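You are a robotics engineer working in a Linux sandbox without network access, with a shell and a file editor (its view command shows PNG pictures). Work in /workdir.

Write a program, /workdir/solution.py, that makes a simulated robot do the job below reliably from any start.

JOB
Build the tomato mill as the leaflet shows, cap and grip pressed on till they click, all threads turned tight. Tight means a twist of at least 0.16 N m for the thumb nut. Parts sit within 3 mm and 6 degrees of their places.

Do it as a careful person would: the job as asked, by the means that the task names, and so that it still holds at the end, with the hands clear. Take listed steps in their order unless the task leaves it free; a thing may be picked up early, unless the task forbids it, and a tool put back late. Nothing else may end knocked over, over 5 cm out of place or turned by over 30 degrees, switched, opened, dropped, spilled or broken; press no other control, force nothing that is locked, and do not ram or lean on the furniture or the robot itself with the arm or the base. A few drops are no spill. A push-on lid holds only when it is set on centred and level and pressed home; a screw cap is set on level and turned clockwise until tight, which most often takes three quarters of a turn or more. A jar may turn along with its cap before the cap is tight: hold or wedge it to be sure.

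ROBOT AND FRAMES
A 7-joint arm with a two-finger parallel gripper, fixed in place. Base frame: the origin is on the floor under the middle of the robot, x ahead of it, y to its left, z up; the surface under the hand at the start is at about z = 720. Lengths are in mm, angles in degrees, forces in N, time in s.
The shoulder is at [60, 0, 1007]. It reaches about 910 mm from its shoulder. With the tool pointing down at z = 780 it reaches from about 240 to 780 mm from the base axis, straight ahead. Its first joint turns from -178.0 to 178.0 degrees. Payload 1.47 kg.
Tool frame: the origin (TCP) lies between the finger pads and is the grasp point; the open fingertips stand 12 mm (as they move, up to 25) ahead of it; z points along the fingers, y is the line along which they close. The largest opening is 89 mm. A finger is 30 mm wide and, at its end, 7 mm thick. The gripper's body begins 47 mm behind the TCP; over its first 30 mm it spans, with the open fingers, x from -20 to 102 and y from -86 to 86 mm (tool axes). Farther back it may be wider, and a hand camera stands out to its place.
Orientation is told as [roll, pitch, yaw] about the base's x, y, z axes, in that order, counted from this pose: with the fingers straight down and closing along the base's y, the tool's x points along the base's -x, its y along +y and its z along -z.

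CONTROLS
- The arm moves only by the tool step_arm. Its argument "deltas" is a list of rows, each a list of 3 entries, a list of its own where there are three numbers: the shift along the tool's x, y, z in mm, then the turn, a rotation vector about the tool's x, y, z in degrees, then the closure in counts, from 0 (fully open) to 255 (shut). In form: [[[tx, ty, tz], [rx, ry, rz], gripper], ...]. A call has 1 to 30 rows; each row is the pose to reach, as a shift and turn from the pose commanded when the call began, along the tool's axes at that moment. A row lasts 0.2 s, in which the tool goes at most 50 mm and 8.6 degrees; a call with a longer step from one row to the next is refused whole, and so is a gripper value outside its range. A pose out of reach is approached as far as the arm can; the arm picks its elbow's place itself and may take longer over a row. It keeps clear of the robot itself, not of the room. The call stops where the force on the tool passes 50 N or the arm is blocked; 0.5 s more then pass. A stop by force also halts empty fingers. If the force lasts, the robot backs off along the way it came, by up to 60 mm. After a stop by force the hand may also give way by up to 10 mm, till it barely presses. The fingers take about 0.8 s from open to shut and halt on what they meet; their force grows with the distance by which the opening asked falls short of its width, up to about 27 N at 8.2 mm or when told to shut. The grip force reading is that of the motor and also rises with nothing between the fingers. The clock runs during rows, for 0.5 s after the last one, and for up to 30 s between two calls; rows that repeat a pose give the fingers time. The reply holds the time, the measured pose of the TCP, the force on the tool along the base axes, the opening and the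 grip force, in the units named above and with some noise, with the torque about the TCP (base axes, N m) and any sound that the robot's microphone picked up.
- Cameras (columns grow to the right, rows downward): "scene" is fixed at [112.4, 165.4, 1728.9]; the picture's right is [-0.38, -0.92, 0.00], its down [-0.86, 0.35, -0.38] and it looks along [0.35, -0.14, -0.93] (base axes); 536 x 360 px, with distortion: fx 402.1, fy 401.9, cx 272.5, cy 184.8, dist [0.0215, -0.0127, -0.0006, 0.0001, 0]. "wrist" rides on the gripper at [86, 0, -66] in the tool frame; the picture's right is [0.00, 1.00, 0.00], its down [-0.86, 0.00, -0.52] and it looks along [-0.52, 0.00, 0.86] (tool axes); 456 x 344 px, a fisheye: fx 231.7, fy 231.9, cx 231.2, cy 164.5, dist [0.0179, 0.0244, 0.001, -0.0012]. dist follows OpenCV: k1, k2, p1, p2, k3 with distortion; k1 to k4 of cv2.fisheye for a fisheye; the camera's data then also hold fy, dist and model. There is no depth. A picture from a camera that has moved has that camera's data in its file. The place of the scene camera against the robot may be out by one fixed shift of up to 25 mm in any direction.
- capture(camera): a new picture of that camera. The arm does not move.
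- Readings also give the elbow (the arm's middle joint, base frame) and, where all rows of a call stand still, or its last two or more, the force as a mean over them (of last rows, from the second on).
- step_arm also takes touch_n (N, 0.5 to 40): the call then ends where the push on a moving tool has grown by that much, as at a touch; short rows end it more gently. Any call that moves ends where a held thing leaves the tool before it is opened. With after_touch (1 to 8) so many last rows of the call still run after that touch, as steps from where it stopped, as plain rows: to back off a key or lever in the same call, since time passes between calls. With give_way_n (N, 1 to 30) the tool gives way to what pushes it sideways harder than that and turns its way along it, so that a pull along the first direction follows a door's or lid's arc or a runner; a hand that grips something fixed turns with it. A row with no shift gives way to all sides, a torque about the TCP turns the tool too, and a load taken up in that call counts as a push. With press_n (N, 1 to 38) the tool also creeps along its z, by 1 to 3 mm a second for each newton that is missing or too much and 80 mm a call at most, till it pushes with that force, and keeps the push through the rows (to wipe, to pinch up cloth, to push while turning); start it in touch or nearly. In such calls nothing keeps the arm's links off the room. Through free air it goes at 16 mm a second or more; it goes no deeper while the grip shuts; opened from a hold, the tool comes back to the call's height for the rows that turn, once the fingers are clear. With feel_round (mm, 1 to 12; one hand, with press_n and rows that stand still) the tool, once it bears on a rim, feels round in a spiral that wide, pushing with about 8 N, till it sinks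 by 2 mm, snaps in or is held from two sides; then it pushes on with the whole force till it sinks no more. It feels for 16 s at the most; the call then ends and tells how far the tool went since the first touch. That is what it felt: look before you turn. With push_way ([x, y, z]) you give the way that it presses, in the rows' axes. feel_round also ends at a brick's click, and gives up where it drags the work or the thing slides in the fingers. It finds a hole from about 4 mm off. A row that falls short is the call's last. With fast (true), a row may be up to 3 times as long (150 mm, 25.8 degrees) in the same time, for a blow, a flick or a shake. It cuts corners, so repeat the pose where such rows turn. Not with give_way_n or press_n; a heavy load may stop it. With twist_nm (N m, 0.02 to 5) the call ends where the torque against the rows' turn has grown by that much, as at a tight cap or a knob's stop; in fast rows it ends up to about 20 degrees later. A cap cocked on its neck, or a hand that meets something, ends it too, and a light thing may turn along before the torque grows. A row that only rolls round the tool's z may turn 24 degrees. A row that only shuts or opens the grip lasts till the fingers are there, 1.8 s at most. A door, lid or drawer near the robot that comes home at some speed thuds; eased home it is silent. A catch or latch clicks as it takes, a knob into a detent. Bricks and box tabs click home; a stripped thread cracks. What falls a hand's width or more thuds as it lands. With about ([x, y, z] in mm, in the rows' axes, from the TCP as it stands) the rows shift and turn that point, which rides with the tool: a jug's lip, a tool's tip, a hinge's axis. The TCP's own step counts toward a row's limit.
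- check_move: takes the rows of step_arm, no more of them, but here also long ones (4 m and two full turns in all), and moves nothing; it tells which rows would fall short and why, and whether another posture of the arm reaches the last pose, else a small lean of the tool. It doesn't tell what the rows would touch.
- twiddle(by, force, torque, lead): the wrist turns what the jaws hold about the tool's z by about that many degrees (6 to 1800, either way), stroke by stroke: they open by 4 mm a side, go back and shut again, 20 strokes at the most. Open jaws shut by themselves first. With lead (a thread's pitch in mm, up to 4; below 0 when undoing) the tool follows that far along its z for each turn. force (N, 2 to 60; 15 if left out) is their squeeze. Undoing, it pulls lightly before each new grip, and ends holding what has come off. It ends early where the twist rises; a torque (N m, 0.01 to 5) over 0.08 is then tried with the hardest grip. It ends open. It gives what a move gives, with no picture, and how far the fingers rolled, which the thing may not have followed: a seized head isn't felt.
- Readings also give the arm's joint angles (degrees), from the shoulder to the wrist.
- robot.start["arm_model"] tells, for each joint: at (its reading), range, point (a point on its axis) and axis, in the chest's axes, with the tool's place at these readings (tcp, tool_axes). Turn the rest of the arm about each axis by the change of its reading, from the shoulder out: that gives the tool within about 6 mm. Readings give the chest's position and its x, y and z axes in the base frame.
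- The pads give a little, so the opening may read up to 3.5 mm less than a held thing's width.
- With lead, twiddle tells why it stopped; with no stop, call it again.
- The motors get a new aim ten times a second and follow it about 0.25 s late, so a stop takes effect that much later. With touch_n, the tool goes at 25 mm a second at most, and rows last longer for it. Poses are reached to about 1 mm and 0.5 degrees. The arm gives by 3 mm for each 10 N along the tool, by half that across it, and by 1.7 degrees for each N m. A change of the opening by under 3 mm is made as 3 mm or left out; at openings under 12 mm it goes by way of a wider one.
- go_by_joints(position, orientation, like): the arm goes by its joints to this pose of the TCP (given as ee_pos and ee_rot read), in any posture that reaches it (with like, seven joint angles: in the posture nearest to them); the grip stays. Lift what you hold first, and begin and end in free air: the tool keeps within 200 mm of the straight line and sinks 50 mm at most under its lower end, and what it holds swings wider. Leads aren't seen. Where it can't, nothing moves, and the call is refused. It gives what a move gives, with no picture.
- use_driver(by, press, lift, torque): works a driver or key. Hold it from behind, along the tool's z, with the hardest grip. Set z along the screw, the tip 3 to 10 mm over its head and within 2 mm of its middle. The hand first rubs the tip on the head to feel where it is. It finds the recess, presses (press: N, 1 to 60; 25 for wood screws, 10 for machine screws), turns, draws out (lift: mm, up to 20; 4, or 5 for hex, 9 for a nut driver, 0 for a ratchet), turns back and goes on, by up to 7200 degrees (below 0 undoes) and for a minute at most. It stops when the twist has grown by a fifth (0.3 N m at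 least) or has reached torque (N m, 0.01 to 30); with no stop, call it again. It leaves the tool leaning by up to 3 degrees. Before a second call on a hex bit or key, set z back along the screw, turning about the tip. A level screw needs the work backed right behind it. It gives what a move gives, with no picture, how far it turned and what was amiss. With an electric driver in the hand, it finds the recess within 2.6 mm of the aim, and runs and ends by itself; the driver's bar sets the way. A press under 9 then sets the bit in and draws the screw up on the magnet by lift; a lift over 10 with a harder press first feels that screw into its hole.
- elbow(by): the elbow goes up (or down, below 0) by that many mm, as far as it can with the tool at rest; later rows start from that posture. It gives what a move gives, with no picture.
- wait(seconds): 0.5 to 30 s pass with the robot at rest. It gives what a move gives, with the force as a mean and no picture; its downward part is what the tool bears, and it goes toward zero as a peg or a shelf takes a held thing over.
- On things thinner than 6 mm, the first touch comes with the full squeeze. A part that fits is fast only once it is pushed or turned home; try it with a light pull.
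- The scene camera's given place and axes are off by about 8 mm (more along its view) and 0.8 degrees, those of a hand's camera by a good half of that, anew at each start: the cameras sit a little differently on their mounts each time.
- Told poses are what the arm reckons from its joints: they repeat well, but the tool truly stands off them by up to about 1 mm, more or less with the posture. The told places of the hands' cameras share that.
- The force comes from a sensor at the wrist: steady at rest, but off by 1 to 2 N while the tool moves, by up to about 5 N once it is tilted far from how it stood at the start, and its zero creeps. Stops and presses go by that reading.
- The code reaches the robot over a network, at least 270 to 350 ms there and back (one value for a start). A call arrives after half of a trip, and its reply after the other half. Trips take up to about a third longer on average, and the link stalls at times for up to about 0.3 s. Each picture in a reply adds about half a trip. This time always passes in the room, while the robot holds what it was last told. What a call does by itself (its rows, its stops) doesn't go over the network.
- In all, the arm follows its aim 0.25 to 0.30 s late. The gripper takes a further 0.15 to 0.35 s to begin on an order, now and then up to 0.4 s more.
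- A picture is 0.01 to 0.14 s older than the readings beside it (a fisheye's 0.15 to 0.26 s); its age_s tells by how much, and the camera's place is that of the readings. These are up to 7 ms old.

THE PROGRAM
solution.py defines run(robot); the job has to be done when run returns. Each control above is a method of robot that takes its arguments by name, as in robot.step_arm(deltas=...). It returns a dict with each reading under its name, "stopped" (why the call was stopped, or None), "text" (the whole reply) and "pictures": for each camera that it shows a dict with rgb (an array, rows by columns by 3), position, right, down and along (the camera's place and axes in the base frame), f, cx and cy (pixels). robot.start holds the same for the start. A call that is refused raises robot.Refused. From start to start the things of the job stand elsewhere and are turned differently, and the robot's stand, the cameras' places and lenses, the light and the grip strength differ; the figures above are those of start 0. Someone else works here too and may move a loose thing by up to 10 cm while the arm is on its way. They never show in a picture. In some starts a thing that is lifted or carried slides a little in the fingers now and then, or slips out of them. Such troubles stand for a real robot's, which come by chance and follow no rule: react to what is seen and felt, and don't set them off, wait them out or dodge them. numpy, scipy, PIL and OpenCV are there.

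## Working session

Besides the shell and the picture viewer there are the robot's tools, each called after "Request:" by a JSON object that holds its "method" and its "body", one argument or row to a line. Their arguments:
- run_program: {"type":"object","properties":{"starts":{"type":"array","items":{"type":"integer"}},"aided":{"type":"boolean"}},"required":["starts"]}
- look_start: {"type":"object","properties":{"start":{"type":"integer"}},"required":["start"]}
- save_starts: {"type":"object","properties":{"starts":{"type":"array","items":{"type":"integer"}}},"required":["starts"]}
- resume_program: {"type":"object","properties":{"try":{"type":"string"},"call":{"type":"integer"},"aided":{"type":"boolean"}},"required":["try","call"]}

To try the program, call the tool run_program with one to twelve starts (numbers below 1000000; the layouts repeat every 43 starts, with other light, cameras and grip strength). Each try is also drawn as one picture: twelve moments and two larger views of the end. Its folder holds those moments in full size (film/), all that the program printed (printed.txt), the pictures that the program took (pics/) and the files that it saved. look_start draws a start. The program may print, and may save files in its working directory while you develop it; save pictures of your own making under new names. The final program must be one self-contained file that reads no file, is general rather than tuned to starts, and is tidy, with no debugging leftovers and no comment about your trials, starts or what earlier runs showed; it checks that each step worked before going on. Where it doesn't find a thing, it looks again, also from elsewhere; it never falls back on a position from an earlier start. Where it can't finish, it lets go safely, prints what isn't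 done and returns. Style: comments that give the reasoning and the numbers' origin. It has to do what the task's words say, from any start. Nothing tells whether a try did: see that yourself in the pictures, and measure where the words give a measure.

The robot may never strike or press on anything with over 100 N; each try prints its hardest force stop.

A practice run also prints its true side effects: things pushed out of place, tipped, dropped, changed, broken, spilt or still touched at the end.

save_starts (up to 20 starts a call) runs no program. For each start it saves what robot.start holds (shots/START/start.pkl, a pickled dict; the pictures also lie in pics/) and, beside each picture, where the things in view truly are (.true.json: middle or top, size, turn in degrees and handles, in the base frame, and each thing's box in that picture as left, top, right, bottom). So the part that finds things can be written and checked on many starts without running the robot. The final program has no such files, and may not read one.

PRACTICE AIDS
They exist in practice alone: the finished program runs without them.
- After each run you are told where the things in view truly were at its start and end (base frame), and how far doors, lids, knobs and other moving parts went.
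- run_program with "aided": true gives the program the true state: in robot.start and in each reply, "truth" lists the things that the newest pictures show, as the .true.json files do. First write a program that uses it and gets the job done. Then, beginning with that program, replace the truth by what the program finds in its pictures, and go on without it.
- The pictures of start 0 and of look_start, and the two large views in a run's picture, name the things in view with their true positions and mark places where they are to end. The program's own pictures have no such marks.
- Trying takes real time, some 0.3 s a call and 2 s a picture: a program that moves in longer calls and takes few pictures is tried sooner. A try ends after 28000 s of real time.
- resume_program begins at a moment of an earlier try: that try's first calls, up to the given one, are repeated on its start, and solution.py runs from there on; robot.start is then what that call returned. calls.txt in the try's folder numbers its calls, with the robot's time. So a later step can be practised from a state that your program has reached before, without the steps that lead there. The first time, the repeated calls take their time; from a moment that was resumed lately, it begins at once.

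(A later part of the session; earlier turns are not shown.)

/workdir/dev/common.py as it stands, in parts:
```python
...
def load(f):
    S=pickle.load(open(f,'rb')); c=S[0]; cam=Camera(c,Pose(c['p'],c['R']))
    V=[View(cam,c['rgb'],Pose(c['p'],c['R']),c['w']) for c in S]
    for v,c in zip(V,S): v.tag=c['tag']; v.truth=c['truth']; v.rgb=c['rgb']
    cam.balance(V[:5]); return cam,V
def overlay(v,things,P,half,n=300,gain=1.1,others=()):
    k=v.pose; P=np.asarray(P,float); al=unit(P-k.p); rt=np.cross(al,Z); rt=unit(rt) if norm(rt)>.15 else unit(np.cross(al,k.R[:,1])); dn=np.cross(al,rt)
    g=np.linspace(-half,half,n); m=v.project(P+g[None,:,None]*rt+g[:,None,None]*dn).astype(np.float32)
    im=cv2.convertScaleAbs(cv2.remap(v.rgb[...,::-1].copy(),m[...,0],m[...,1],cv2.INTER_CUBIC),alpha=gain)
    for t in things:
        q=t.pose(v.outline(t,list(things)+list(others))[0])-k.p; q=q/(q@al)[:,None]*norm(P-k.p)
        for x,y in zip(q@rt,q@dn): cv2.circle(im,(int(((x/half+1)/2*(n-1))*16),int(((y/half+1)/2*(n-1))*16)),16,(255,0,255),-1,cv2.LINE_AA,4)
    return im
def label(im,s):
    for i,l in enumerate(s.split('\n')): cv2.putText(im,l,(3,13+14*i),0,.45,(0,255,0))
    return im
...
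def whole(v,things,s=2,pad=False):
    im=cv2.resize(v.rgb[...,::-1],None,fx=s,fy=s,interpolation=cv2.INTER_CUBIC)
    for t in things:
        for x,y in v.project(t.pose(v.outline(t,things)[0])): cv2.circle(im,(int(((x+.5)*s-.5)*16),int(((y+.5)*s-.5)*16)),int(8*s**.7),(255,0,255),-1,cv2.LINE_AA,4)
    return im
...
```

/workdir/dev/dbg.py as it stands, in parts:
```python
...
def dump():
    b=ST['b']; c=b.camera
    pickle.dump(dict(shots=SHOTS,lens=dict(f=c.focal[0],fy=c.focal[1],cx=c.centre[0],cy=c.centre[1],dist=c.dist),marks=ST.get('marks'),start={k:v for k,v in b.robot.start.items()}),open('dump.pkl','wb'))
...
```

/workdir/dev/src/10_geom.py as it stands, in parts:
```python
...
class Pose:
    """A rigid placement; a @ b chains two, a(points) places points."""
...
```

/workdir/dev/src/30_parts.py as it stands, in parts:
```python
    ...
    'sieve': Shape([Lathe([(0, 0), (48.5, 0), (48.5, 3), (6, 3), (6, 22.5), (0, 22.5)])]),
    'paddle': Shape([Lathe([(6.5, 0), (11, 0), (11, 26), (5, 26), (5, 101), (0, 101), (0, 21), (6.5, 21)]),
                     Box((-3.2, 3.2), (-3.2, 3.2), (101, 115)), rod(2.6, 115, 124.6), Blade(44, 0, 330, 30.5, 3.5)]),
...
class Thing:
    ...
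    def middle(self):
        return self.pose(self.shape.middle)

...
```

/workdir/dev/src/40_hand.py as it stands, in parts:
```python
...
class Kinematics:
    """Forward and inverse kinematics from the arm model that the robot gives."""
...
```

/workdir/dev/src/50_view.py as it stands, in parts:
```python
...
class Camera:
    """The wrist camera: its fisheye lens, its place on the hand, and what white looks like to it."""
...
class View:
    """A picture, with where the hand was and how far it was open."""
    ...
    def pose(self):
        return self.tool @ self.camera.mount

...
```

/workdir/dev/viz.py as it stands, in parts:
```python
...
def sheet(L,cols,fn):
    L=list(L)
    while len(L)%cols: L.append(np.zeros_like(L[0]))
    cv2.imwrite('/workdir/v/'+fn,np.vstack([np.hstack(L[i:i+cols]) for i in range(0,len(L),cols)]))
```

```bash
cd /workdir/runs/011_start0; ls; wc log.txt; grep -v '^  #' log.txt | cut -c1-220
```

```text
calls.txt
dump.pkl
film
film.png
log.txt
pics
printed.txt
solution.py
  551 13649 70642 log.txt
add stand [477.5 2.9 808.0] tilt 0.2 yaw 92.4 err [1.5 1.9 -0.0] true tilt 0 yaw -88 (1.8s)
add board [455.0 -295.8 725.0] tilt 0.2 yaw 90.5 (1.3s)
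add board [440.4 288.0 724.0] tilt 0.4 yaw 90.5 (0.7s)
add leaflet [761.8 -181.5 853.0] tilt 62.8 yaw -91.8 (1.7s)
add hopper [344.1 306.1 762.1] tilt 0.1 yaw 15.4 err [0.1 1.1 0.1] true tilt 0 yaw -165 (1.6s)
add bowl [558.1 201.6 754.8] tilt 1.7 yaw 1.4 err [0.1 0.6 -0.2] true tilt 0 yaw 176 (0.8s)
add paddle [481.8 -389.0 794.2] tilt 0.8 yaw -4.0 err [0.8 1.0 2.2] true tilt 0 yaw -3 (7.8s)
add sieve [539.8 369.2 742.2] tilt 1.8 yaw 0.6 err [0.8 2.2 1.2] true tilt 0 yaw -90 (0.7s)
add bar [282.9 -265.5 732.2] tilt 11.5 yaw 80.3 err [0.9 -0.5 0.2] true tilt 13 yaw -99 (2.5s)
add weight [502.5 -209.8 738.8] tilt 2.0 yaw -0.4 err [1.5 0.2 0.8] true tilt 0 yaw 106 (1.7s)
add sleeve [446.4 -310.7 741.8] tilt 5.3 yaw 0.5 err [1.4 -0.7 1.8] true tilt 0 yaw 53 (1.4s)
add sleeve [428.3 -141.2 726.9] tilt 13.8 yaw -1.2 err [0.3 -3.2 -2.1] true tilt 90 yaw -3 (1.7s)
add nut [495.8 -295.1 739.6] tilt 6.5 yaw 1.5 err [1.8 -0.1 2.6] true tilt 0 yaw -64 (1.9s)
add nut [606.4 -172.4 736.8] tilt 3.9 yaw -1.1 err [1.4 -1.4 -0.2] true tilt 0 yaw -168 (1.7s)
add cap [345.4 -346.7 739.7] tilt 9.4 yaw -3.6 err [1.4 -0.7 1.7] true tilt 0 yaw 161 (1.7s)
add bush [401.6 -367.3 741.5] tilt 2.9 yaw 2.7 err [1.6 -0.3 1.5] true tilt 0 yaw -22 (1.9s)
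add crank [568.8 -280.6 749.4] tilt 2.9 yaw -13.2 err [0.8 0.4 2.4] true tilt 0 yaw -13 (6.7s)
add grip [382.8 -204.6 742.1] tilt 91.9 yaw 104.5 err [0.8 0.4 1.1] true tilt 90 yaw 119 (31.8s)
survey === call 18 (70.5s)
locate bowl [558.8 201.1 756.2] tilt 0.0 yaw 2.2 err [0.8 0.1 1.2] true tilt 0 yaw 176 sc [0.43 0.38] (1.7s)
plan lean 0 cost 0.7 tool [0.0 56.3 54.1] open 25 (0.7s)
see_in_hand d [0.14 2.27 -1.70] rot [-0.1 0.2 0.0] sc 0.47 bowl [478.9 -0.9 788.6] tilt 0.2 yaw -132.8 err [1.9 0.1 1.6] true tilt 1 yaw -139 (0.1s)
see_mill stand d [-1.61 -0.15 0.20] sc 0.50; guide d [-1.61 -0.15 0.20] sc 0.50 stand [474.6 0.8 808.2] tilt 0.0 yaw 91.6 err [-1.4 -0.2 0.2] true tilt 0 yaw -88 (0.2s)
see_in_hand d [-0.02 0.18 -0.16] rot [-0.1 -0.1 0.0] sc 0.47 bowl [474.6 1.5 788.5] tilt 0.1 yaw -133.6 err [1.6 0.5 1.5] true tilt 0 yaw -140 (0.1s)
see_mill stand d [0.22 0.44 0.01] sc 0.51; guide d [0.22 0.44 0.01] sc 0.51 stand [474.8 1.2 808.2] tilt 0.0 yaw 91.3 err [-1.2 0.2 0.2] true tilt 0 yaw -88 (0.2s)
aim tool seat [513.6 -36.0 782.5] (1.4s)
lower left [1.5 -1.1 2.5] (0.0s)
do === call 45 in stand [0.1 0.6 10.6] sc 0.33 bowl [475.8 1.0 756.0] tilt 0.0 yaw -133.7 err [-0.2 0.0 -1.0] true tilt 0 yaw -141 (4.2s)
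locate hopper [344.0 305.6 762.3] tilt 0.0 yaw 15.4 err [-0.0 0.6 0.3] true tilt 0 yaw -165 sc [0.75 0.76] (2.4s)
plan lean 0 cost 0.7 tool [0.0 68.6 58.7] open 25 (0.1s)
see_in_hand d [-0.94 0.98 1.26] rot [-0.7 -0.9 -0.1] sc 0.58 hopper [477.3 0.4 907.3] tilt 1.0 yaw -87.5 err [0.3 0.4 0.3] true tilt 1 yaw -88 (0.1s)
see_mill stand d [-0.10 0.22 -0.28] sc 0.68; guide d [-0.10 0.22 -0.28] sc 0.68 stand [476.3 1.2 807.9] tilt 0.0 yaw 92.1 err [0.3 0.2 -0.1] true tilt 0 yaw -88 (0.3s)
aim tool seat [544.5 3.5 845.7] (2.6s)
lower left [0.0 0.2 0.6] (0.0s)
do === call 73 in stand [0.1 -0.1 67.7] sc 0.60 hopper [476.2 1.2 820.4] tilt 0.1 yaw -88.4 err [0.2 0.2 0.4] true tilt 0 yaw -88 (5.8s)
locate sieve [539.3 367.8 742.8] tilt 0.0 yaw 1.8 err [0.3 0.8 1.8] true tilt 0 yaw -90 sc [0.76 0.80] (0.9s)
plan lean 0 cost 0.8 tool [0.0 0.0 30.4] open 27 (1.0s)
see_in_hand d [0.29 0.26 -2.14] rot [-0.0 1.2 0.0] sc 0.66 sieve [475.6 0.7 844.2] tilt 1.0 yaw -178.3 err [-0.4 -0.3 2.2] true tilt 0 yaw -120 (0.1s)
see_mill stand d [-0.76 -0.26 0.97] sc 0.73; guide d [-0.73 -0.24 0.97] sc 0.68 hopper [475.5 1.0 821.3] tilt 0.1 yaw -88.3 err [-0.5 0.0 1.3] true tilt 0 yaw -88 (0.3s)
aim tool seat [475.2 1.3 820.5] (1.7s)
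lower left [0.6 -0.1 1.6] (0.0s)
do === call 98 in stand [-0.0 -0.3 71.3] sc 0.36 sieve [476.4 1.1 803.0] tilt 0.1 yaw -178.3 err [1.4 0.1 1.0] true tilt 0 yaw -120 (4.1s)
locate paddle [481.0 -390.2 792.9] tilt 0.0 yaw -2.2 err [0.0 -0.2 0.9] true tilt 0 yaw -3 sc [0.64 0.56] (5.5s)
plan lean 0 cost 0.4 tool [0.0 0.0 96.1] open 25 (0.3s)
see_in_hand d [0.29 0.28 -1.88] rot [0.2 0.1 -0.1] sc 0.61 paddle [477.3 0.0 907.0] tilt 0.6 yaw 92.2 err [0.3 0.0 2.0] true tilt 1 yaw 92 (0.1s)
see_mill stand d [-0.07 -0.06 -0.89] sc 0.67; guide d [-0.09 -0.06 -0.89] sc 0.03 sieve [476.3 1.0 802.1] tilt 0.1 yaw -178.4 err [1.3 0.0 0.1] true tilt 0 yaw -120 (0.4s)
see_in_hand d [0.08 -0.01 -0.04] rot [-0.0 -0.1 -0.1] sc 0.58 paddle [476.2 0.2 904.8] tilt 0.0 yaw 92.8 err [-0.8 0.2 -0.2] true tilt 1 yaw 92 (0.1s)
see_mill stand d [0.03 -0.09 0.13] sc 0.67; guide d [0.01 -0.09 0.13] sc 0.00 sieve [476.3 0.9 802.2] tilt 0.1 yaw -178.4 err [1.3 -0.1 0.2] true tilt 0 yaw -120 (0.4s)
aim tool seat [476.8 1.8 887.9] (2.9s)
lower left [0.2 0.0 1.9] (0.0s)
do === call 127 in stand [-0.1 -0.5 74.6] sc 0.46 paddle [476.5 1.0 856.7] tilt 0.1 yaw 93.7 err [0.5 -0.0 0.7] true tilt 0 yaw 92 (9.3s)
locate weight [502.0 -209.8 738.6] tilt 0.0 yaw 179.6 err [1.0 0.2 0.6] true tilt 0 yaw 106 sc [0.75 0.77] (7.7s)
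plan lean -30 cost 4.1 tool [-0.8 0.0 31.3] open 55 (4.9s)
see_in_hand d [-0.78 0.20 -0.23] rot [0.1 -0.5 -0.0] sc 0.70 weight [476.3 2.3 955.3] tilt 0.6 yaw 138.6 err [0.3 0.3 0.3] true tilt 0 yaw 80 (0.0s)
see_mill stand d [0.39 -0.03 0.06] sc 0.00; guide d [0.33 0.04 0.07] sc 0.49 paddle [476.9 0.9 856.7] tilt 0.1 yaw 93.2 err [0.9 -0.1 0.7] true tilt 0 yaw 92 (0.3s)
aim tool seat [478.4 -0.2 850.5] (1.1s)
lower left [-3.7 -1.4 4.4] (0.1s)
do === call 160 in stand [0.4 -1.0 100.6] sc 0.08 weight [476.4 0.4 828.4] tilt 0.1 yaw 138.2 err [3.4 1.4 -7.6] true tilt 0 yaw 86 (14.9s)
locate sleeve [445.5 -310.3 740.7] tilt 0.0 yaw 125.6 err [0.5 -0.3 0.7] true tilt 0 yaw 53 sc [0.69 0.70] (7.8s)
plan lean 0 cost 1.0 tool [0.0 0.0 29.2] open 35 (1.6s)
see_in_hand d [-1.72 0.40 0.26] rot [0.1 -0.1 0.0] sc 0.62 sleeve [477.2 -91.3 934.4] tilt 0.2 yaw 167.1 err [-1.8 0.7 -0.6] true tilt 0 yaw 80 (0.1s)
see_mill stand d [-0.06 1.07 -0.69] sc 0.54; guide d [-0.06 1.07 -0.69] sc 0.54 stand [475.2 0.9 807.4] tilt 0.0 yaw 92.6 err [-0.8 -0.1 -0.6] true tilt 0 yaw -88 (0.7s)
see_in_hand d [-0.01 -0.01 0.05] rot [0.0 -1.6 0.0] sc 0.63 sleeve [479.9 -91.9 933.4] tilt 1.3 yaw 167.8 err [-1.1 0.1 -0.6] true tilt 0 yaw 80 (0.1s)
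see_mill stand d [0.15 -0.43 -0.11] sc 0.53; guide d [0.15 -0.43 -0.11] sc 0.53 stand [475.3 0.5 807.3] tilt 0.1 yaw 92.6 err [-0.7 -0.5 -0.7] true tilt 0 yaw -88 (0.7s)
see_in_hand d [-0.00 0.03 -0.00] rot [0.0 -0.4 0.0] sc 0.63 sleeve [479.2 -91.8 933.6] tilt 0.7 yaw 167.7 err [-0.8 0.2 -0.4] true tilt 1 yaw 80 (0.1s)
see_mill stand d [0.41 -0.00 0.21] sc 0.53; guide d [0.41 -0.00 0.21] sc 0.53 stand [475.7 0.4 807.5] tilt 0.1 yaw 92.5 err [-0.3 -0.6 -0.5] true tilt 0 yaw -88 (0.7s)
aim tool seat [480.5 -91.3 882.0] (2.7s)
lower left [-1.2 0.2 0.6] (0.0s)
do === call 190 in stand [-92.1 -0.4 132.5] sc 0.57 sleeve [479.5 -91.5 861.8] tilt 0.1 yaw 167.5 err [-0.5 0.5 -1.2] true tilt 0 yaw 80 (13.0s)
locate sleeve [428.4 -137.1 730.1] tilt 87.0 yaw 74.3 err [0.4 0.9 1.1] true tilt 90 yaw -3 sc [0.67 0.74] (5.7s)
plan lean -45 cost 5.8 tool [-23.1 0.0 24.6] open 35 (3.0s)
see_in_hand d [0.26 0.21 0.03] rot [-0.0 0.1 0.0] sc 0.21 sleeve [471.9 92.9 934.6] tilt 0.4 yaw -132.6 err [0.9 0.9 0.6] true tilt 177 yaw -19 (0.1s)
see_mill stand d [1.34 -0.78 0.07] sc 0.43; guide d [1.34 -0.78 0.07] sc 0.43 stand [476.5 -0.1 807.8] tilt 0.1 yaw 92.4 err [0.5 -1.1 -0.2] true tilt 0 yaw -88 (0.6s)
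aim tool seat [488.5 109.5 876.7] (2.4s)
lower left [1.8 1.3 -0.0] (0.1s)
do === call 221 in stand [92.5 -0.6 132.2] sc 0.52 sleeve [472.4 91.8 862.5] tilt 0.1 yaw -132.6 err [-0.6 -1.2 -0.5] true tilt 180 yaw -20 (12.9s)
locate bar [282.5 -265.0 732.7] tilt 12.1 yaw 80.5 err [0.5 -0.0 0.7] true tilt 13 yaw -99 sc [0.74 0.78] (2.6s)
plan lean 0 cost 2.1 tool [6.0 0.0 26.4] open 45 (0.3s)
see_in_hand d [-0.15 0.23 -1.44] rot [0.1 -0.1 0.1] sc 0.74 bar [475.4 -0.1 952.5] tilt 0.2 yaw 92.4 err [-0.6 0.9 0.5] true tilt 1 yaw -88 (0.1s)
see_mill stand d [-0.47 0.49 -1.08] sc 0.00; guide d [-0.47 0.49 -1.08] sc 0.00 stand [475.2 -0.1 807.4] tilt 0.1 yaw 92.7 err [-0.8 -1.1 -0.6] true tilt 0 yaw -88 (0.8s)
see_in_hand d [0.02 -0.01 0.03] rot [0.0 -0.0 0.0] sc 0.75 bar [475.3 -0.7 950.0] tilt 0.3 yaw 92.4 err [-0.7 0.3 1.0] true tilt 1 yaw -88 (0.1s)
see_mill stand d [-0.19 -0.11 -0.12] sc 0.00; guide d [-0.19 -0.11 -0.12] sc 0.00 stand [475.0 -0.2 807.2] tilt 0.1 yaw 92.6 err [-1.0 -1.2 -0.8] true tilt 0 yaw -88 (0.8s)
aim tool seat [474.8 5.2 897.2] (3.1s)
lower left [0.6 1.2 1.5] (0.0s)
do === call 251 in stand [1.6 -0.8 152.8] sc 0.68 bar [475.7 1.5 876.9] tilt 0.1 yaw 92.4 err [-0.3 0.5 -1.1] true tilt 0 yaw -88 (7.0s)
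locate bush [401.0 -366.6 740.4] tilt 0.0 yaw 4.4 err [1.0 0.4 0.4] true tilt 0 yaw -22 sc [0.66 0.73] (6.1s)
plan lean 0 cost 1.7 tool [0.0 0.0 36.5] open 41 (1.6s)
see_in_hand d [-0.38 0.27 -0.90] rot [-0.1 -1.1 -0.0] sc 0.54 bush [475.2 -0.2 957.7] tilt 0.9 yaw -176.5 err [0.2 -0.2 0.7] true tilt 0 yaw 22 (0.1s)
see_mill stand d [0.82 0.13 1.23] sc 0.66; guide d [0.56 0.05 1.24] sc 0.23 paddle [475.4 -0.3 857.2] tilt 0.8 yaw 94.5 err [1.4 0.7 1.2] true tilt 0 yaw 129 (0.6s)
see_in_hand d [0.37 0.06 -0.42] rot [-0.0 0.2 -0.0] sc 0.52 bush [475.7 -0.8 957.8] tilt 0.9 yaw -175.4 err [0.7 0.2 0.8] true tilt 2 yaw 23 (0.1s)
see_mill stand d [-0.20 0.25 -0.02] sc 0.67; guide d [-0.35 0.19 -0.02] sc 0.19 paddle [475.2 0.1 857.2] tilt 0.7 yaw 95.5 err [1.2 1.1 1.2] true tilt 0 yaw 129 (0.6s)
aim tool seat [474.1 0.1 910.5] (1.8s)
lower left [0.3 0.0 0.5] (0.0s)
do === call 277 in stand [0.1 -0.3 153.6] sc 0.70 bush [475.2 -0.1 884.6] tilt 0.7 yaw -174.5 err [0.2 -0.1 0.6] true tilt 0 yaw 23 (10.1s)
locate nut [494.1 -295.0 738.1] tilt 0.0 yaw -16.4 err [0.1 0.0 1.1] true tilt 0 yaw -64 sc [0.63 0.59] (5.5s)
plan lean 0 cost 1.1 tool [0.0 0.0 28.5] open 43 (1.5s)
see_in_hand d [-1.55 0.21 0.67] rot [-0.1 -2.4 -0.0] sc 0.69 nut [477.6 -92.2 931.3] tilt 2.3 yaw 167.3 err [-1.4 0.8 -0.7] true tilt 1 yaw -45 (0.1s)
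see_mill stand d [0.12 0.09 -0.46] sc 0.52; guide d [0.12 0.09 -0.46] sc 0.52 stand [475.4 -0.1 808.8] tilt 0.3 yaw 92.3 err [-0.6 -1.1 0.8] true tilt 0 yaw -88 (0.8s)
see_in_hand d [-0.37 0.01 0.30] rot [-0.1 -0.8 -0.0] sc 0.70 nut [477.5 -92.3 932.4] tilt 0.5 yaw 167.3 err [-1.5 0.7 0.4] true tilt 1 yaw -45 (0.1s)
see_mill stand d [-0.31 0.20 0.02] sc 0.54; guide d [-0.31 0.20 0.02] sc 0.54 stand [475.1 0.1 808.8] tilt 0.4 yaw 92.3 err [-0.9 -0.9 0.8] true tilt 0 yaw -88 (0.8s)
aim tool seat [479.7 -92.4 912.5] (2.1s)
lower left [-0.1 -0.4 12.2] (0.0s)
do === call 304 in stand [-90.1 0.1 162.5] sc 0.00 nut [478.5 -90.4 890.3] tilt 0.4 yaw 167.3 err [-1.5 2.6 -43.7] true tilt 3 yaw -45 (9.9s)
locate nut [605.5 -171.2 737.8] tilt 0.0 yaw -1.1 err [0.5 -0.2 0.8] true tilt 0 yaw -168 sc [0.63 0.57] (3.9s)
plan lean 0 cost 1.1 tool [0.0 0.0 28.5] open 43 (1.4s)
see_in_hand d [-2.00 0.25 0.64] rot [-0.1 -2.8 -0.0] sc 0.75 nut [469.0 90.4 932.4] tilt 2.7 yaw -162.6 err [-2.0 -0.6 -0.6] true tilt 1 yaw -135 (0.1s)
see_mill stand d [0.72 -0.11 0.53] sc 0.57; guide d [0.72 -0.11 0.53] sc 0.57 stand [476.0 -0.2 809.4] tilt 0.4 yaw 92.3 err [-0.0 -1.2 1.4] true tilt 0 yaw -88 (0.9s)
see_in_hand d [-0.33 -0.02 0.24] rot [0.0 -0.5 0.0] sc 0.74 nut [471.9 91.4 933.9] tilt 0.2 yaw -162.6 err [0.9 0.4 0.9] true tilt 1 yaw -135 (0.1s)
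see_mill stand d [-0.50 0.74 0.16] sc 0.57; guide d [-0.50 0.74 0.16] sc 0.57 stand [475.5 0.5 809.5] tilt 0.4 yaw 92.3 err [-0.5 -0.5 1.5] true tilt 0 yaw -88 (0.9s)
aim tool seat [472.4 92.6 913.3] (2.3s)
lower left [-0.0 -0.2 9.6] (0.0s)
do === call 332 in stand [92.6 -1.9 163.9] sc 0.61 nut [472.8 92.1 891.7] tilt 0.4 yaw -162.7 err [-0.2 -0.9 1.7] true tilt 0 yaw -110 (8.5s)
locate crank [567.9 -281.2 747.7] tilt 0.0 yaw -13.1 err [-0.1 -0.2 0.7] true tilt 0 yaw -13 sc [0.53 0.53] (2.6s)
plan lean 0 cost 1.5 tool [0.0 0.0 27.9] open 35 (0.2s)
see_in_hand d [0.37 0.59 -1.60] rot [-0.3 1.0 0.3] sc 0.50 crank [471.5 28.3 966.0] tilt 1.7 yaw 94.9 err [0.5 0.3 2.0] true tilt 1 yaw 95 (0.1s)
see_mill stand d [0.34 0.89 -0.47] sc 0.75; guide d [0.26 0.89 -0.47] sc 0.41 paddle [474.5 0.5 856.4] tilt 1.1 yaw 95.5 err [0.5 0.5 0.4] true tilt 0 yaw 129 (0.8s)
aim tool seat [472.8 1.0 921.5] (1.3s)
lower left [3.1 3.5 16.1] (0.1s)
do === call 361 in stand [-1.3 1.1 175.7] sc 0.23 crank [470.5 27.9 911.9] tilt 1.1 yaw 96.3 err [-2.5 -3.1 -7.1] true tilt 17 yaw 93 (5.0s)
locate cap [344.7 -346.0 738.7] tilt 0.0 yaw -139.8 err [0.7 -0.0 0.7] true tilt 0 yaw 161 sc [0.72 0.66] (2.8s)
plan lean 0 cost 1.6 tool [0.0 0.0 28.1] open 34 (1.2s)
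see_in_hand d [-0.51 0.31 -1.00] rot [-0.0 -1.4 -0.0] sc 0.67 cap [473.1 0.9 956.6] tilt 0.3 yaw -174.6 err [0.1 -0.1 1.6] true tilt 1 yaw -143 (0.0s)
see_mill stand d [0.66 -0.34 1.42] sc 0.66; guide d [0.53 -0.44 1.42] sc 0.17 paddle [474.8 0.2 857.8] tilt 1.4 yaw 96.4 err [0.8 0.2 1.8] true tilt 0 yaw 127 (0.6s)
see_in_hand d [0.03 -0.06 -0.02] rot [-0.0 -0.2 -0.0] sc 0.69 cap [473.6 -0.9 955.8] tilt 1.0 yaw -173.5 err [-0.4 0.1 0.8] true tilt 2 yaw -142 (0.0s)
see_mill stand d [-0.44 -0.29 -0.31] sc 0.67; guide d [-0.50 -0.37 -0.31] sc 0.23 paddle [474.4 0.5 857.5] tilt 1.4 yaw 96.5 err [0.4 0.5 1.5] true tilt 0 yaw 127 (0.6s)
aim tool seat [472.6 1.6 937.9] (1.8s)
lower left [0.5 -0.2 14.3] (0.0s)
do === call 388 in stand [1.2 3.2 190.2] sc 0.28 cap [471.4 1.0 918.3] tilt 1.4 yaw -173.5 err [-5.6 -3.0 -13.7] true tilt 16 yaw -141 (6.5s)
locate grip [377.3 -206.4 741.7] tilt 89.2 yaw 94.1 err [0.3 0.6 0.7] true tilt 90 yaw -166 sc [0.51 0.56] (3.1s)
plan lean -45 cost 5.0 tool [-21.3 0.0 35.3] open 37 (2.7s)
see_in_hand d [-0.32 0.25 0.16] rot [-0.1 -0.1 0.0] sc 0.00 grip [466.7 58.1 976.4] tilt 1.0 yaw -173.6 err [-0.3 0.1 0.4] true tilt 1 yaw -24 (0.0s)
see_mill stand d [0.72 -0.34 0.14] sc 0.00; guide d [0.71 -0.29 0.14] sc 0.20 crank [471.2 27.0 912.6] tilt 1.1 yaw 96.3 err [-0.8 -4.0 -6.4] true tilt 16 yaw 97 (0.4s)
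aim tool seat [488.8 60.3 940.4] (2.3s)
lower left [0.2 1.1 15.7] (0.0s)
do === call 416 in stand [56.5 6.3 183.2] sc 0.00 grip [468.0 56.7 923.1] tilt 1.1 yaw -173.7 err [1.0 -1.3 -52.9] true tilt 1 yaw -24 (9.1s)
```

```bash
cd /workdir/runs/011_start0; awk '/#14[5-9] |#15[0-9] |#160 |#29[2-9] |#30[0-4] |#32[2-9] |#33[0-2] /' log.txt | cut -c1-420
```

```text
  #145 328s step1  p [478.2 -0.6 955.1] F [0.0 -0.8 -1.8] T [0.12 0.02 -0.05] w 40.0  joints allow a turn about the tool's z of: [150.0, -200.0]
  #146 329s step2  p [478.4 -0.6 953.9] F [-0.3 -0.5 -1.9] T [0.09 -0.01 -0.06] w 40.0  joints allow a turn about the tool's z of: [150.0, -210.0]
  #147 331s step2  p [478.5 0.1 954.5] F [-0.1 -0.7 -1.9] T [0.11 0.02 -0.05] w 40.0  joints allow a turn about the tool's z of: [150.0, -200.0]
  #148 338s step30 {'touch_n': 4} p [477.8 -0.6 907.5] F [0.4 -0.4 -2.0] T [0.09 0.10 -0.01] w 40.0  joints allow a turn about the tool's z of: [150.0, -210.0]
  #149 345s step30 {'touch_n': 4} p [478.4 0.1 860.0] F [-0.5 -0.5 -2.3] T [0.12 0.05 -0.05] w 40.0  joints allow a turn about the tool's z of: [150.0, -210.0]
  #150 347s step7 {'touch_n': 4} p [478.4 0.3 858.7] F [-0.5 -0.7 -1.4] T [0.11 0.08 -0.04] w 40.0 STOP stopped in row 3: the force on the tool changed by as much as was asked; the commanded pose now lies on the row's line, as far along as the tool got joints allow a turn about the tool's z of: [150.0, -210.0] | stopped in row 3: the force on the tool changed by as much as was asked; the commanded pose now lies on th
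  #151 364s step2 {'press_n': 8, 'feel_round': 3} p [476.9 2.7 856.8] F [-0.7 -3.4 5.5] T [0.11 0.04 -0.08] w 40.0  mean force: [-0.84, -0.64, 5.96] | joints allow a turn about the tool's z of: [150.0, -210.0] | the tool went since the first touch: [-1.4, 2.3, -1.8]
  #152 366s step6 {'touch_n': 4} p [477.1 2.7 856.8] F [-0.7 -3.1 0.5] T [0.08 0.03 -0.06] w 40.0 STOP stopped in row 2: the force on the tool changed by as much as was asked; the commanded pose now lies on the row's line, as far along as the tool got joints allow a turn about the tool's z of: [150.0, -210.0] | stopped in row 2: the force on the tool changed by as much as was asked; the commanded pose now lies on the
  #153 383s step2 {'press_n': 8, 'feel_round': 3} p [474.3 -0.9 855.6] F [0.9 -4.0 7.4] T [-0.03 0.03 -0.05] w 39.7  mean force: [-0.27, -2.07, 6.01] | joints allow a turn about the tool's z of: [150.0, -210.0] | the tool went since the first touch: [-3.0, -4.2, -1.1]
  #154 384s step5 {'touch_n': 4} p [474.2 0.2 855.6] F [0.9 -2.4 0.7] T [0.05 0.00 -0.05] w 39.7 STOP stopped in row 3: the force on the tool changed by as much as was asked; the commanded pose now lies on the row's line, as far along as the tool got joints allow a turn about the tool's z of: [150.0, -210.0] | stopped in row 3: the force on the tool changed by as much as was asked; the commanded pose now lies on the 
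  #155 402s step2 {'press_n': 8, 'feel_round': 3} p [475.1 -1.9 854.8] F [3.3 -1.4 5.5] T [0.07 -0.10 -0.06] w 39.7  mean force: [0.45, -0.94, 6.13] | joints allow a turn about the tool's z of: [150.0, -210.0] | the tool went since the first touch: [0.9, -2.5, -0.7]
  #156 403s step4 {'touch_n': 4} p [474.7 -1.6 854.9] F [1.8 -1.0 0.5] T [0.04 -0.03 -0.03] w 39.7 STOP stopped in row 3: the force on the tool changed by as much as was asked; the commanded pose now lies on the row's line, as far along as the tool got joints allow a turn about the tool's z of: [150.0, -210.0] | stopped in row 3: the force on the tool changed by as much as was asked; the commanded pose now lies on th
  #157 405s step1  p [472.5 -1.8 854.8] F [0.1 -0.3 -0.5] T [0.06 0.05 -0.02] w 49.9  mean force: [0.43, -0.47, -0.43] | joints allow a turn about the tool's z of: [150.0, -210.0]
  #158 406s step5  p [491.4 -19.0 898.9] F [-0.2 -0.8 -0.4] T [0.11 0.01 -0.06] w 49.9  joints allow a turn about the tool's z of: [150.0, -210.0]
  #159 408s step1  p [491.1 -18.8 898.5] F [-0.1 -0.3 -0.4] T [0.04 0.03 -0.03] w 88.8  mean force: [-0.22, -0.55, -0.4] | joints allow a turn about the tool's z of: [150.0, -210.0]
  #160 picture 34
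  #292 705s go_b  p [479.8 -92.6 953.1] F [-0.3 -0.8 -1.0] T [0.10 -0.03 0.01] w 28.0  
  #293 picture 62
  #294 707s step1  p [479.2 -92.4 954.6] F [-0.5 -0.3 -0.7] T [0.03 -0.05 0.00] w 28.0  joints allow a turn about the tool's z of: [180.0, -180.0]
  #295 picture 63
  #296 710s step1  p [479.8 -92.8 931.8] F [-0.7 -0.8 -0.8] T [0.11 -0.06 0.02] w 28.0  joints allow a turn about the tool's z of: [180.0, -170.0]
  #297 711s step2  p [479.8 -92.0 931.7] F [-0.7 -0.8 -0.8] T [0.10 -0.08 0.01] w 28.0  joints allow a turn about the tool's z of: [180.0, -180.0]
  #298 712s step2  p [479.7 -92.2 931.5] F [-0.9 -0.7 -0.9] T [0.08 -0.11 0.00] w 28.0  joints allow a turn about the tool's z of: [180.0, -170.0]
  #299 714s step14 {'touch_n': 4} p [479.6 -92.8 924.7] F [-0.4 -0.8 -0.4] T [0.11 -0.01 0.01] w 28.0 STOP stopped in row 6: the force on the tool changed by as much as was asked; the commanded pose now lies on the row's line, as far along as the tool got joints allow a turn about the tool's z of: [180.0, -170.0] | stopped in row 6: the force on the tool changed by as much as was asked; the commanded pose now lies on
  #300 736s twid {'by': 1440, 'force': 15, 'torque': 0.25, 'lead': 1.25} p [480.4 -92.9 921.6] F [-0.3 -0.7 -0.1] T [0.08 -0.01 0.01] w 0.0 STOP the grip shut on nothing mean force: [-0.47, -0.73, -0.1] | heard: thud | fingers rolled: 160.0 | strokes: 2 | stopped: the grip shut on nothing
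  #301 737s step1  p [480.4 -92.9 921.6] F [-0.5 -0.8 -0.2] T [0.11 -0.04 0.01] w 9.9  mean force: [-0.47, -0.74, -0.09] | joints allow a turn about the tool's z of: [190.0, -150.0]
  #302 739s step5  p [476.5 -92.8 971.9] F [-0.8 -0.9 -0.7] T [0.11 -0.09 0.01] w 9.9  joints allow a turn about the tool's z of: [200.0, -160.0]
  #303 741s step1  p [476.7 -92.9 971.8] F [-0.8 -0.6 -0.6] T [0.08 -0.09 0.00] w 88.8  mean force: [-0.69, -0.7, -0.67] | joints allow a turn about the tool's z of: [200.0, -160.0]
  #304 picture 64
  #322 778s step1  p [472.4 92.9 931.0] F [-0.5 -0.4 -1.0] T [0.05 -0.05 0.00] w 28.0  joints allow a turn about the tool's z of: [180.0, -170.0]
  #323 780s step2  p [471.9 93.0 932.4] F [-0.5 -0.3 -1.0] T [0.03 -0.05 0.00] w 28.0  joints allow a turn about the tool's z of: [180.0, -170.0]
  #324 781s step2  p [473.0 92.6 932.9] F [-0.6 -0.2 -1.2] T [0.01 -0.06 0.00] w 28.0  joints allow a turn about the tool's z of: [180.0, -170.0]
  #325 783s step14 {'touch_n': 4} p [472.4 92.4 922.9] F [-1.2 0.3 -0.6] T [-0.01 -0.02 0.00] w 28.0 STOP stopped in row 9: the force on the tool changed by as much as was asked; the commanded pose now lies on the row's line, as far along as the tool got joints allow a turn about the tool's z of: [180.0, -170.0] | stopped in row 9: the force on the tool changed by as much as was asked; the commanded pose now lies on 
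  #326 849s twid {'by': 1440, 'force': 15, 'torque': 0.25, 'lead': 1.25} p [471.8 93.1 920.8] F [-0.7 -0.5 -0.4] T [0.06 -0.08 0.01] w 42.4  mean force: [-0.85, -0.56, -0.33] | fingers rolled: 1060.0 | strokes: 7
  #327 912s twid {'by': 1440, 'force': 15, 'torque': 0.25, 'lead': 1.25} p [470.8 92.6 919.2] F [-0.8 -0.5 -0.3] T [0.05 -0.09 0.00] w 41.6  mean force: [-0.75, -0.22, -0.18] | fingers rolled: 900.0 | strokes: 6
  #328 959s twid {'by': 1440, 'force': 15, 'torque': 0.25, 'lead': 1.25} p [471.1 93.2 918.4] F [-0.9 -0.1 -0.1] T [0.00 -0.10 0.01] w 41.6 STOP the twist at the wrist rose to the torque asked for mean force: [-0.56, -0.13, -0.14] | fingers rolled: 488.0 | strokes: 5 | stopped: the twist at the wrist rose to the torque asked for
  #329 961s step1  p [471.1 93.2 918.4] F [-0.3 -0.1 -0.3] T [-0.01 -0.01 0.01] w 51.5  mean force: [-0.59, -0.07, -0.18] | joints allow a turn about the tool's z of: [100.0, -260.0]
  #330 963s step5  p [467.7 93.0 967.9] F [-0.8 0.0 -0.4] T [-0.03 -0.09 0.00] w 51.5  joints allow a turn about the tool's z of: [100.0, -260.0]
  #331 964s step1  p [467.7 93.1 967.9] F [-0.9 0.2 -0.1] T [-0.06 -0.10 0.01] w 88.3  mean force: [-0.77, 0.07, -0.08] | joints allow a turn about the tool's z of: [100.0, -260.0]
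  #332 picture 70
```

View /workdir/runs/011_start0/film.png

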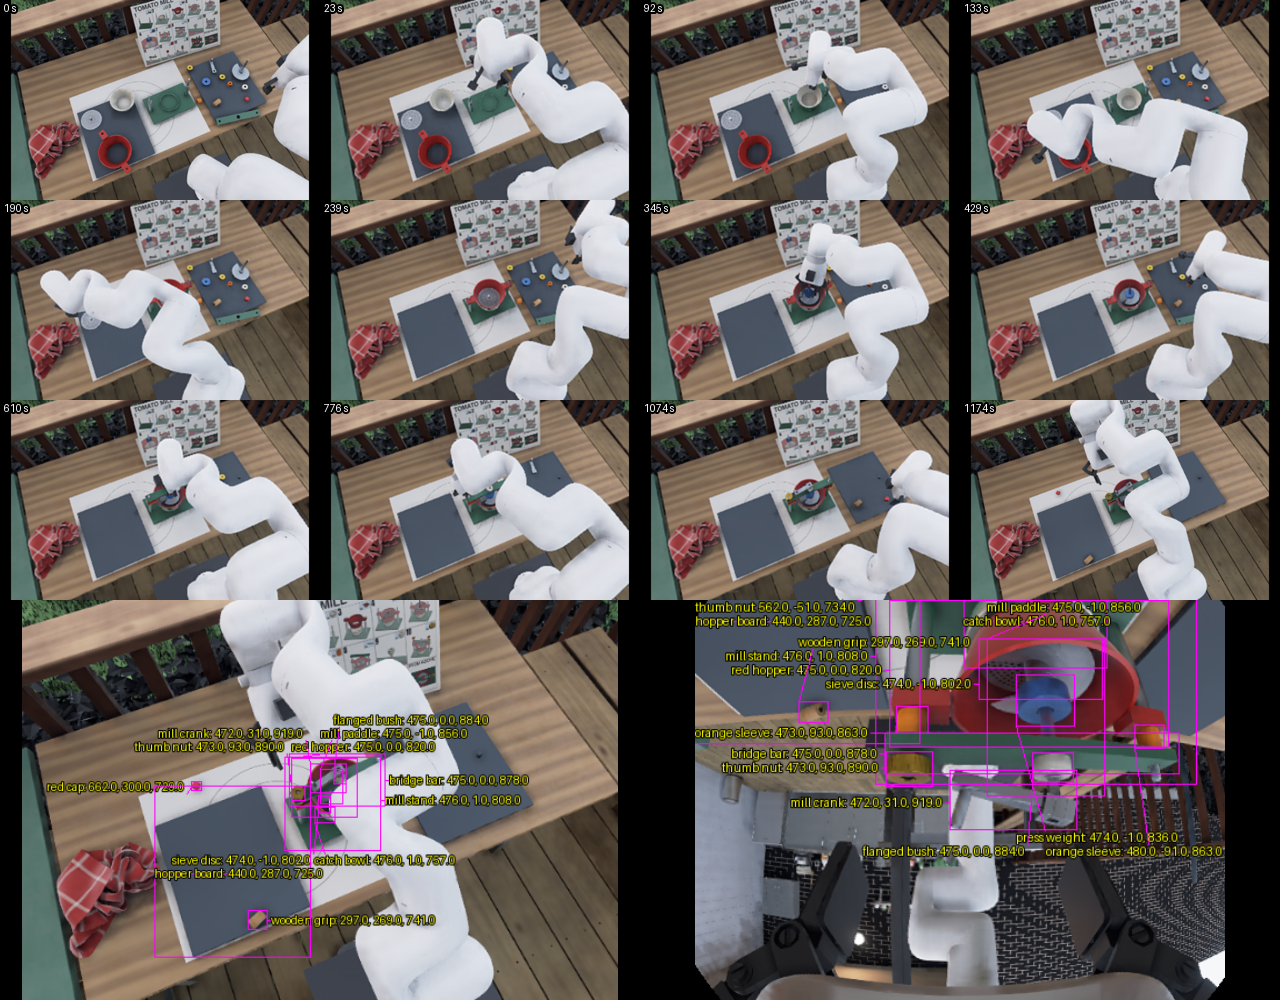

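```bash
cd /workdir/dev; cat viz.py; cat >> common.py <<'EOF'
def things_of(s): return [Thing(k,Pose(p,R)) for k,p,R in s['things']]
class Run:
    def __init__(r,name):
        r.d=d=pickle.load(open(D+'/../runs/%s/dump.pkl'%name,'rb')); r.S=d['shots']; r.cam=Camera(d['start']['pictures']['wrist'],Pose()); r.kin=Kinematics(d['start'])
        s=r.S[-1]['before']; r.cam.mount=Pose(*s['mount']); r.cam.white=s['white']
    def view(r,i):
        c=r.S[i]; v=View(r.cam,c['rgb'],Pose(c['p'],c['R']),c['w']); v.rgb=c['rgb']; v.truth=c['truth']; return v
    def things(r,i,when='after'): return things_of(r.S[i].get(when) or r.S[i]['before'])
    def held(r,i): return r.S[i]['before']['held']
EOF
cat > q1.py <<'EOF'
from common import *
r=Run('011_start0'); ims=[]
for i,c in enumerate(r.S):
    h=r.held(i)
    print(i,c['n'],r.things(i)[h].kind if h is not None else '-',end='; ')
for i in (23,24,25,26,27,28,33,34):
    v=r.view(i); T=r.things(i); p=[t for t in T if t.kind=='paddle'][0]
    ims.append(label(overlay(v,[p],p.pose(Z*25),50,380,others=T),str(i)))
sheet(ims,4,'a')
EOF
OMP_NUM_THREADS=1 python q1.py
```

```text
from base0 import *
def crop(c,P,half,n=400,gain=1.2):
    P=np.asarray(P,float); al=unit(P-c['position']); rt=np.cross(al,[0,0,1.])
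    rt=unit(rt) if np.linalg.norm(rt)>.15 else -np.array(c['right']); dn=np.cross(al,rt)
    g=np.linspace(-half,half,n); m=proj(c,P+g[None,:,None]*rt+g[:,None,None]*dn).astype(np.float32)
    return cv2.convertScaleAbs(cv2.remap(c['rgb'][...,::-1].copy(),m[...,0],m[...,1],cv2.INTER_CUBIC),alpha=gain)
def sheet(L,cols,fn):
    L=list(L)
    while len(L)%cols: L.append(np.zeros_like(L[0]))
    cv2.imwrite('/workdir/v/'+fn,np.vstack([np.hstack(L[i:i+cols]) for i in range(0,len(L),cols)]))
0 3 -; 1 5 -; 2 7 -; 3 9 -; 4 11 -; 5 14 -; 6 16 -; 7 18 -; 8 20 -; 9 22 -; 10 25 -; 11 34 bowl; 12 36 bowl; 13 45 -; 14 49 -; 15 51 -; 16 54 -; 17 64 hopper; 18 73 -; 19 75 -; 20 77 -; 21 80 -; 22 90 sieve; 23 98 -; 24 102 -; 25 104 -; 26 107 -; 27 117 paddle; 28 119 paddle; 29 127 -; 30 130 -; 31 132 -; 32 135 -; 33 144 weight; 34 160 -; 35 164 -; 36 166 -; 37 169 -; 38 177 sleeve; 39 179 sleeve; 40 181 sleeve; 41 190 -; 42 193 -; 43 195 -; 44 201 -; 45 212 sleeve; 46 221 -; 47 226 -; 48 228 -; 49 231 -; 50 240 bar; 51 242 bar; 52 251 -; 53 253 -; 54 255 -; 55 258 -; 56 266 bush; 57 268 bush; 58 277 -; 59 280 -; 60 282 -; 61 285 -; 62 293 nut; 63 295 nut; 64 304 -; 65 306 -; 66 308 -; 67 311 -; 68 319 nut; 69 321 nut; 70 332 -; 71 334 -; 72 336 -; 73 339 -; 74 347 crank; 75 361 -; 76 363 -; 77 365 -; 78 368 -; 79 377 cap; 80 379 cap; 81 388 -; 82 391 -; 83 393 -; 84 397 -; 85 407 grip; 86 416 -; Traceback (most recent call last):
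  File "/workdir/dev/q1.py", line 9, in <module>
    sheet(ims,4,'a')
    ~~~~~^^^^^^^^^^^
  File "/workdir/dev/viz.py", line 10, in sheet
    cv2.imwrite('/workdir/v/'+fn,np.vstack([np.hstack(L[i:i+cols]) for i in range(0,len(L),cols)]))
    ~~~~~~~~~~~^^^^^^^^^^^^^^^^^^^^^^^^^^^^^^^^^^^^^^^^^^^^^^^^^^^^^^^^^^^^^^^^^^^^^^^^^^^^^^^^^^^^
cv2.error: OpenCV(4.12.0) /io/opencv/modules/imgcodecs/src/loadsave.cpp:1051: error: (-2:Unspecified error) could not find a writer for the specified extension in function 'imwrite_'
```

```bash
cd /workdir/dev; sed -i "s#'/workdir/v/'+fn#'/workdir/v/'+fn+('' if fn.endswith('.png') else '.png')#" viz.py; OMP_NUM_THREADS=1 python q1.py >/dev/null
```

```text
(no output)
```

View /workdir/v/a.png

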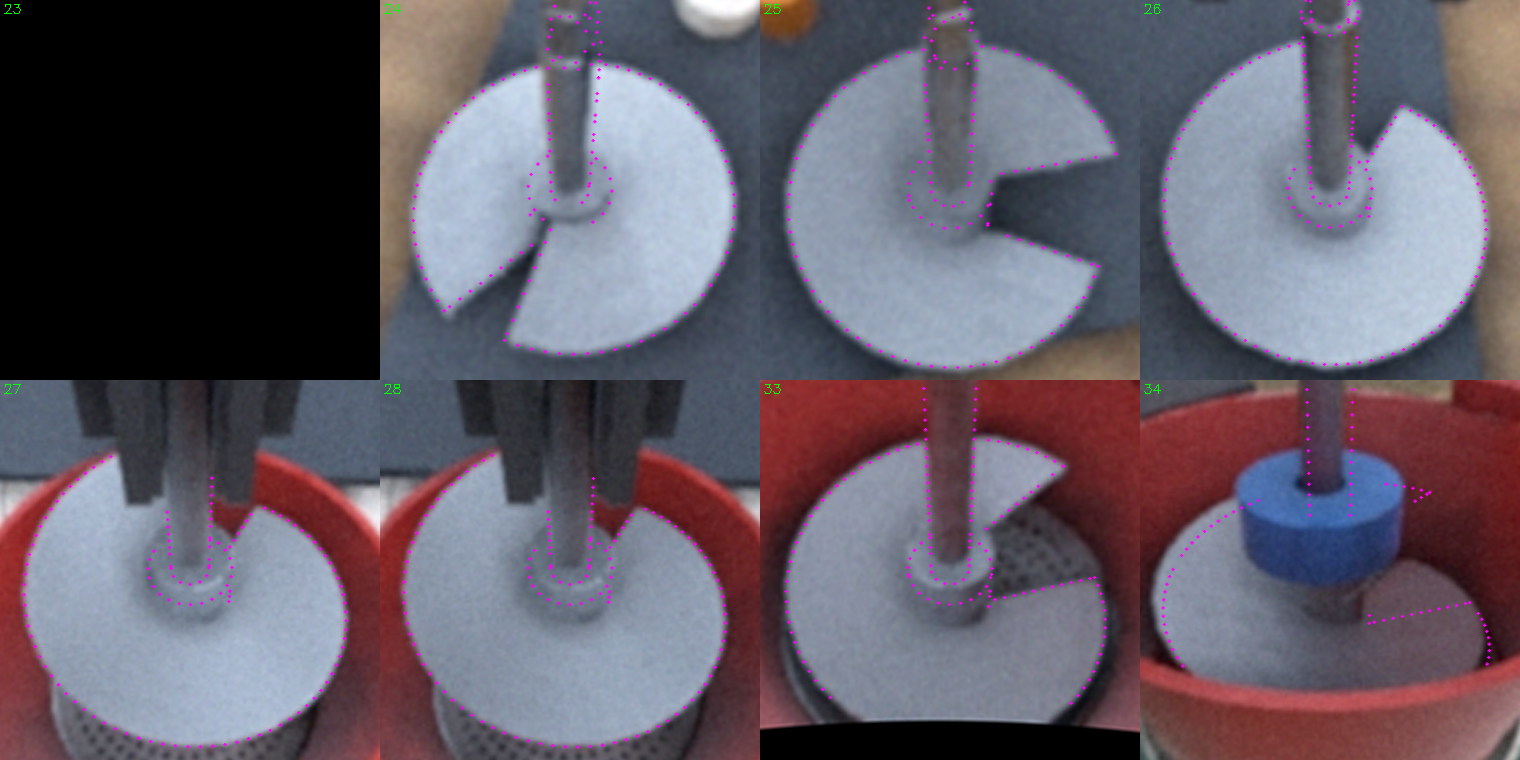

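```bash
cd /workdir/dev; sed -i 's/(6.5, 0), (11, 0), (11, 26), (5, 26)/(6.5, 0), (11, 0), (11, 34), (5, 34)/' src/30_parts.py; cat > q1.py <<'EOF'
from common import *
r=Run('011_start0'); ims=[]
for i in (33,38,45,50,56,62,74,79,85):
    v=r.view(i); T=r.things(i,'before'); h=T[r.held(i)]
    ims.append(label(whole(v,[t for t in T if t.middle[2]>800],1.15),str(i)))
sheet(ims,3,'a')
EOF
OMP_NUM_THREADS=1 python q1.py
```

```text
(no output)
```

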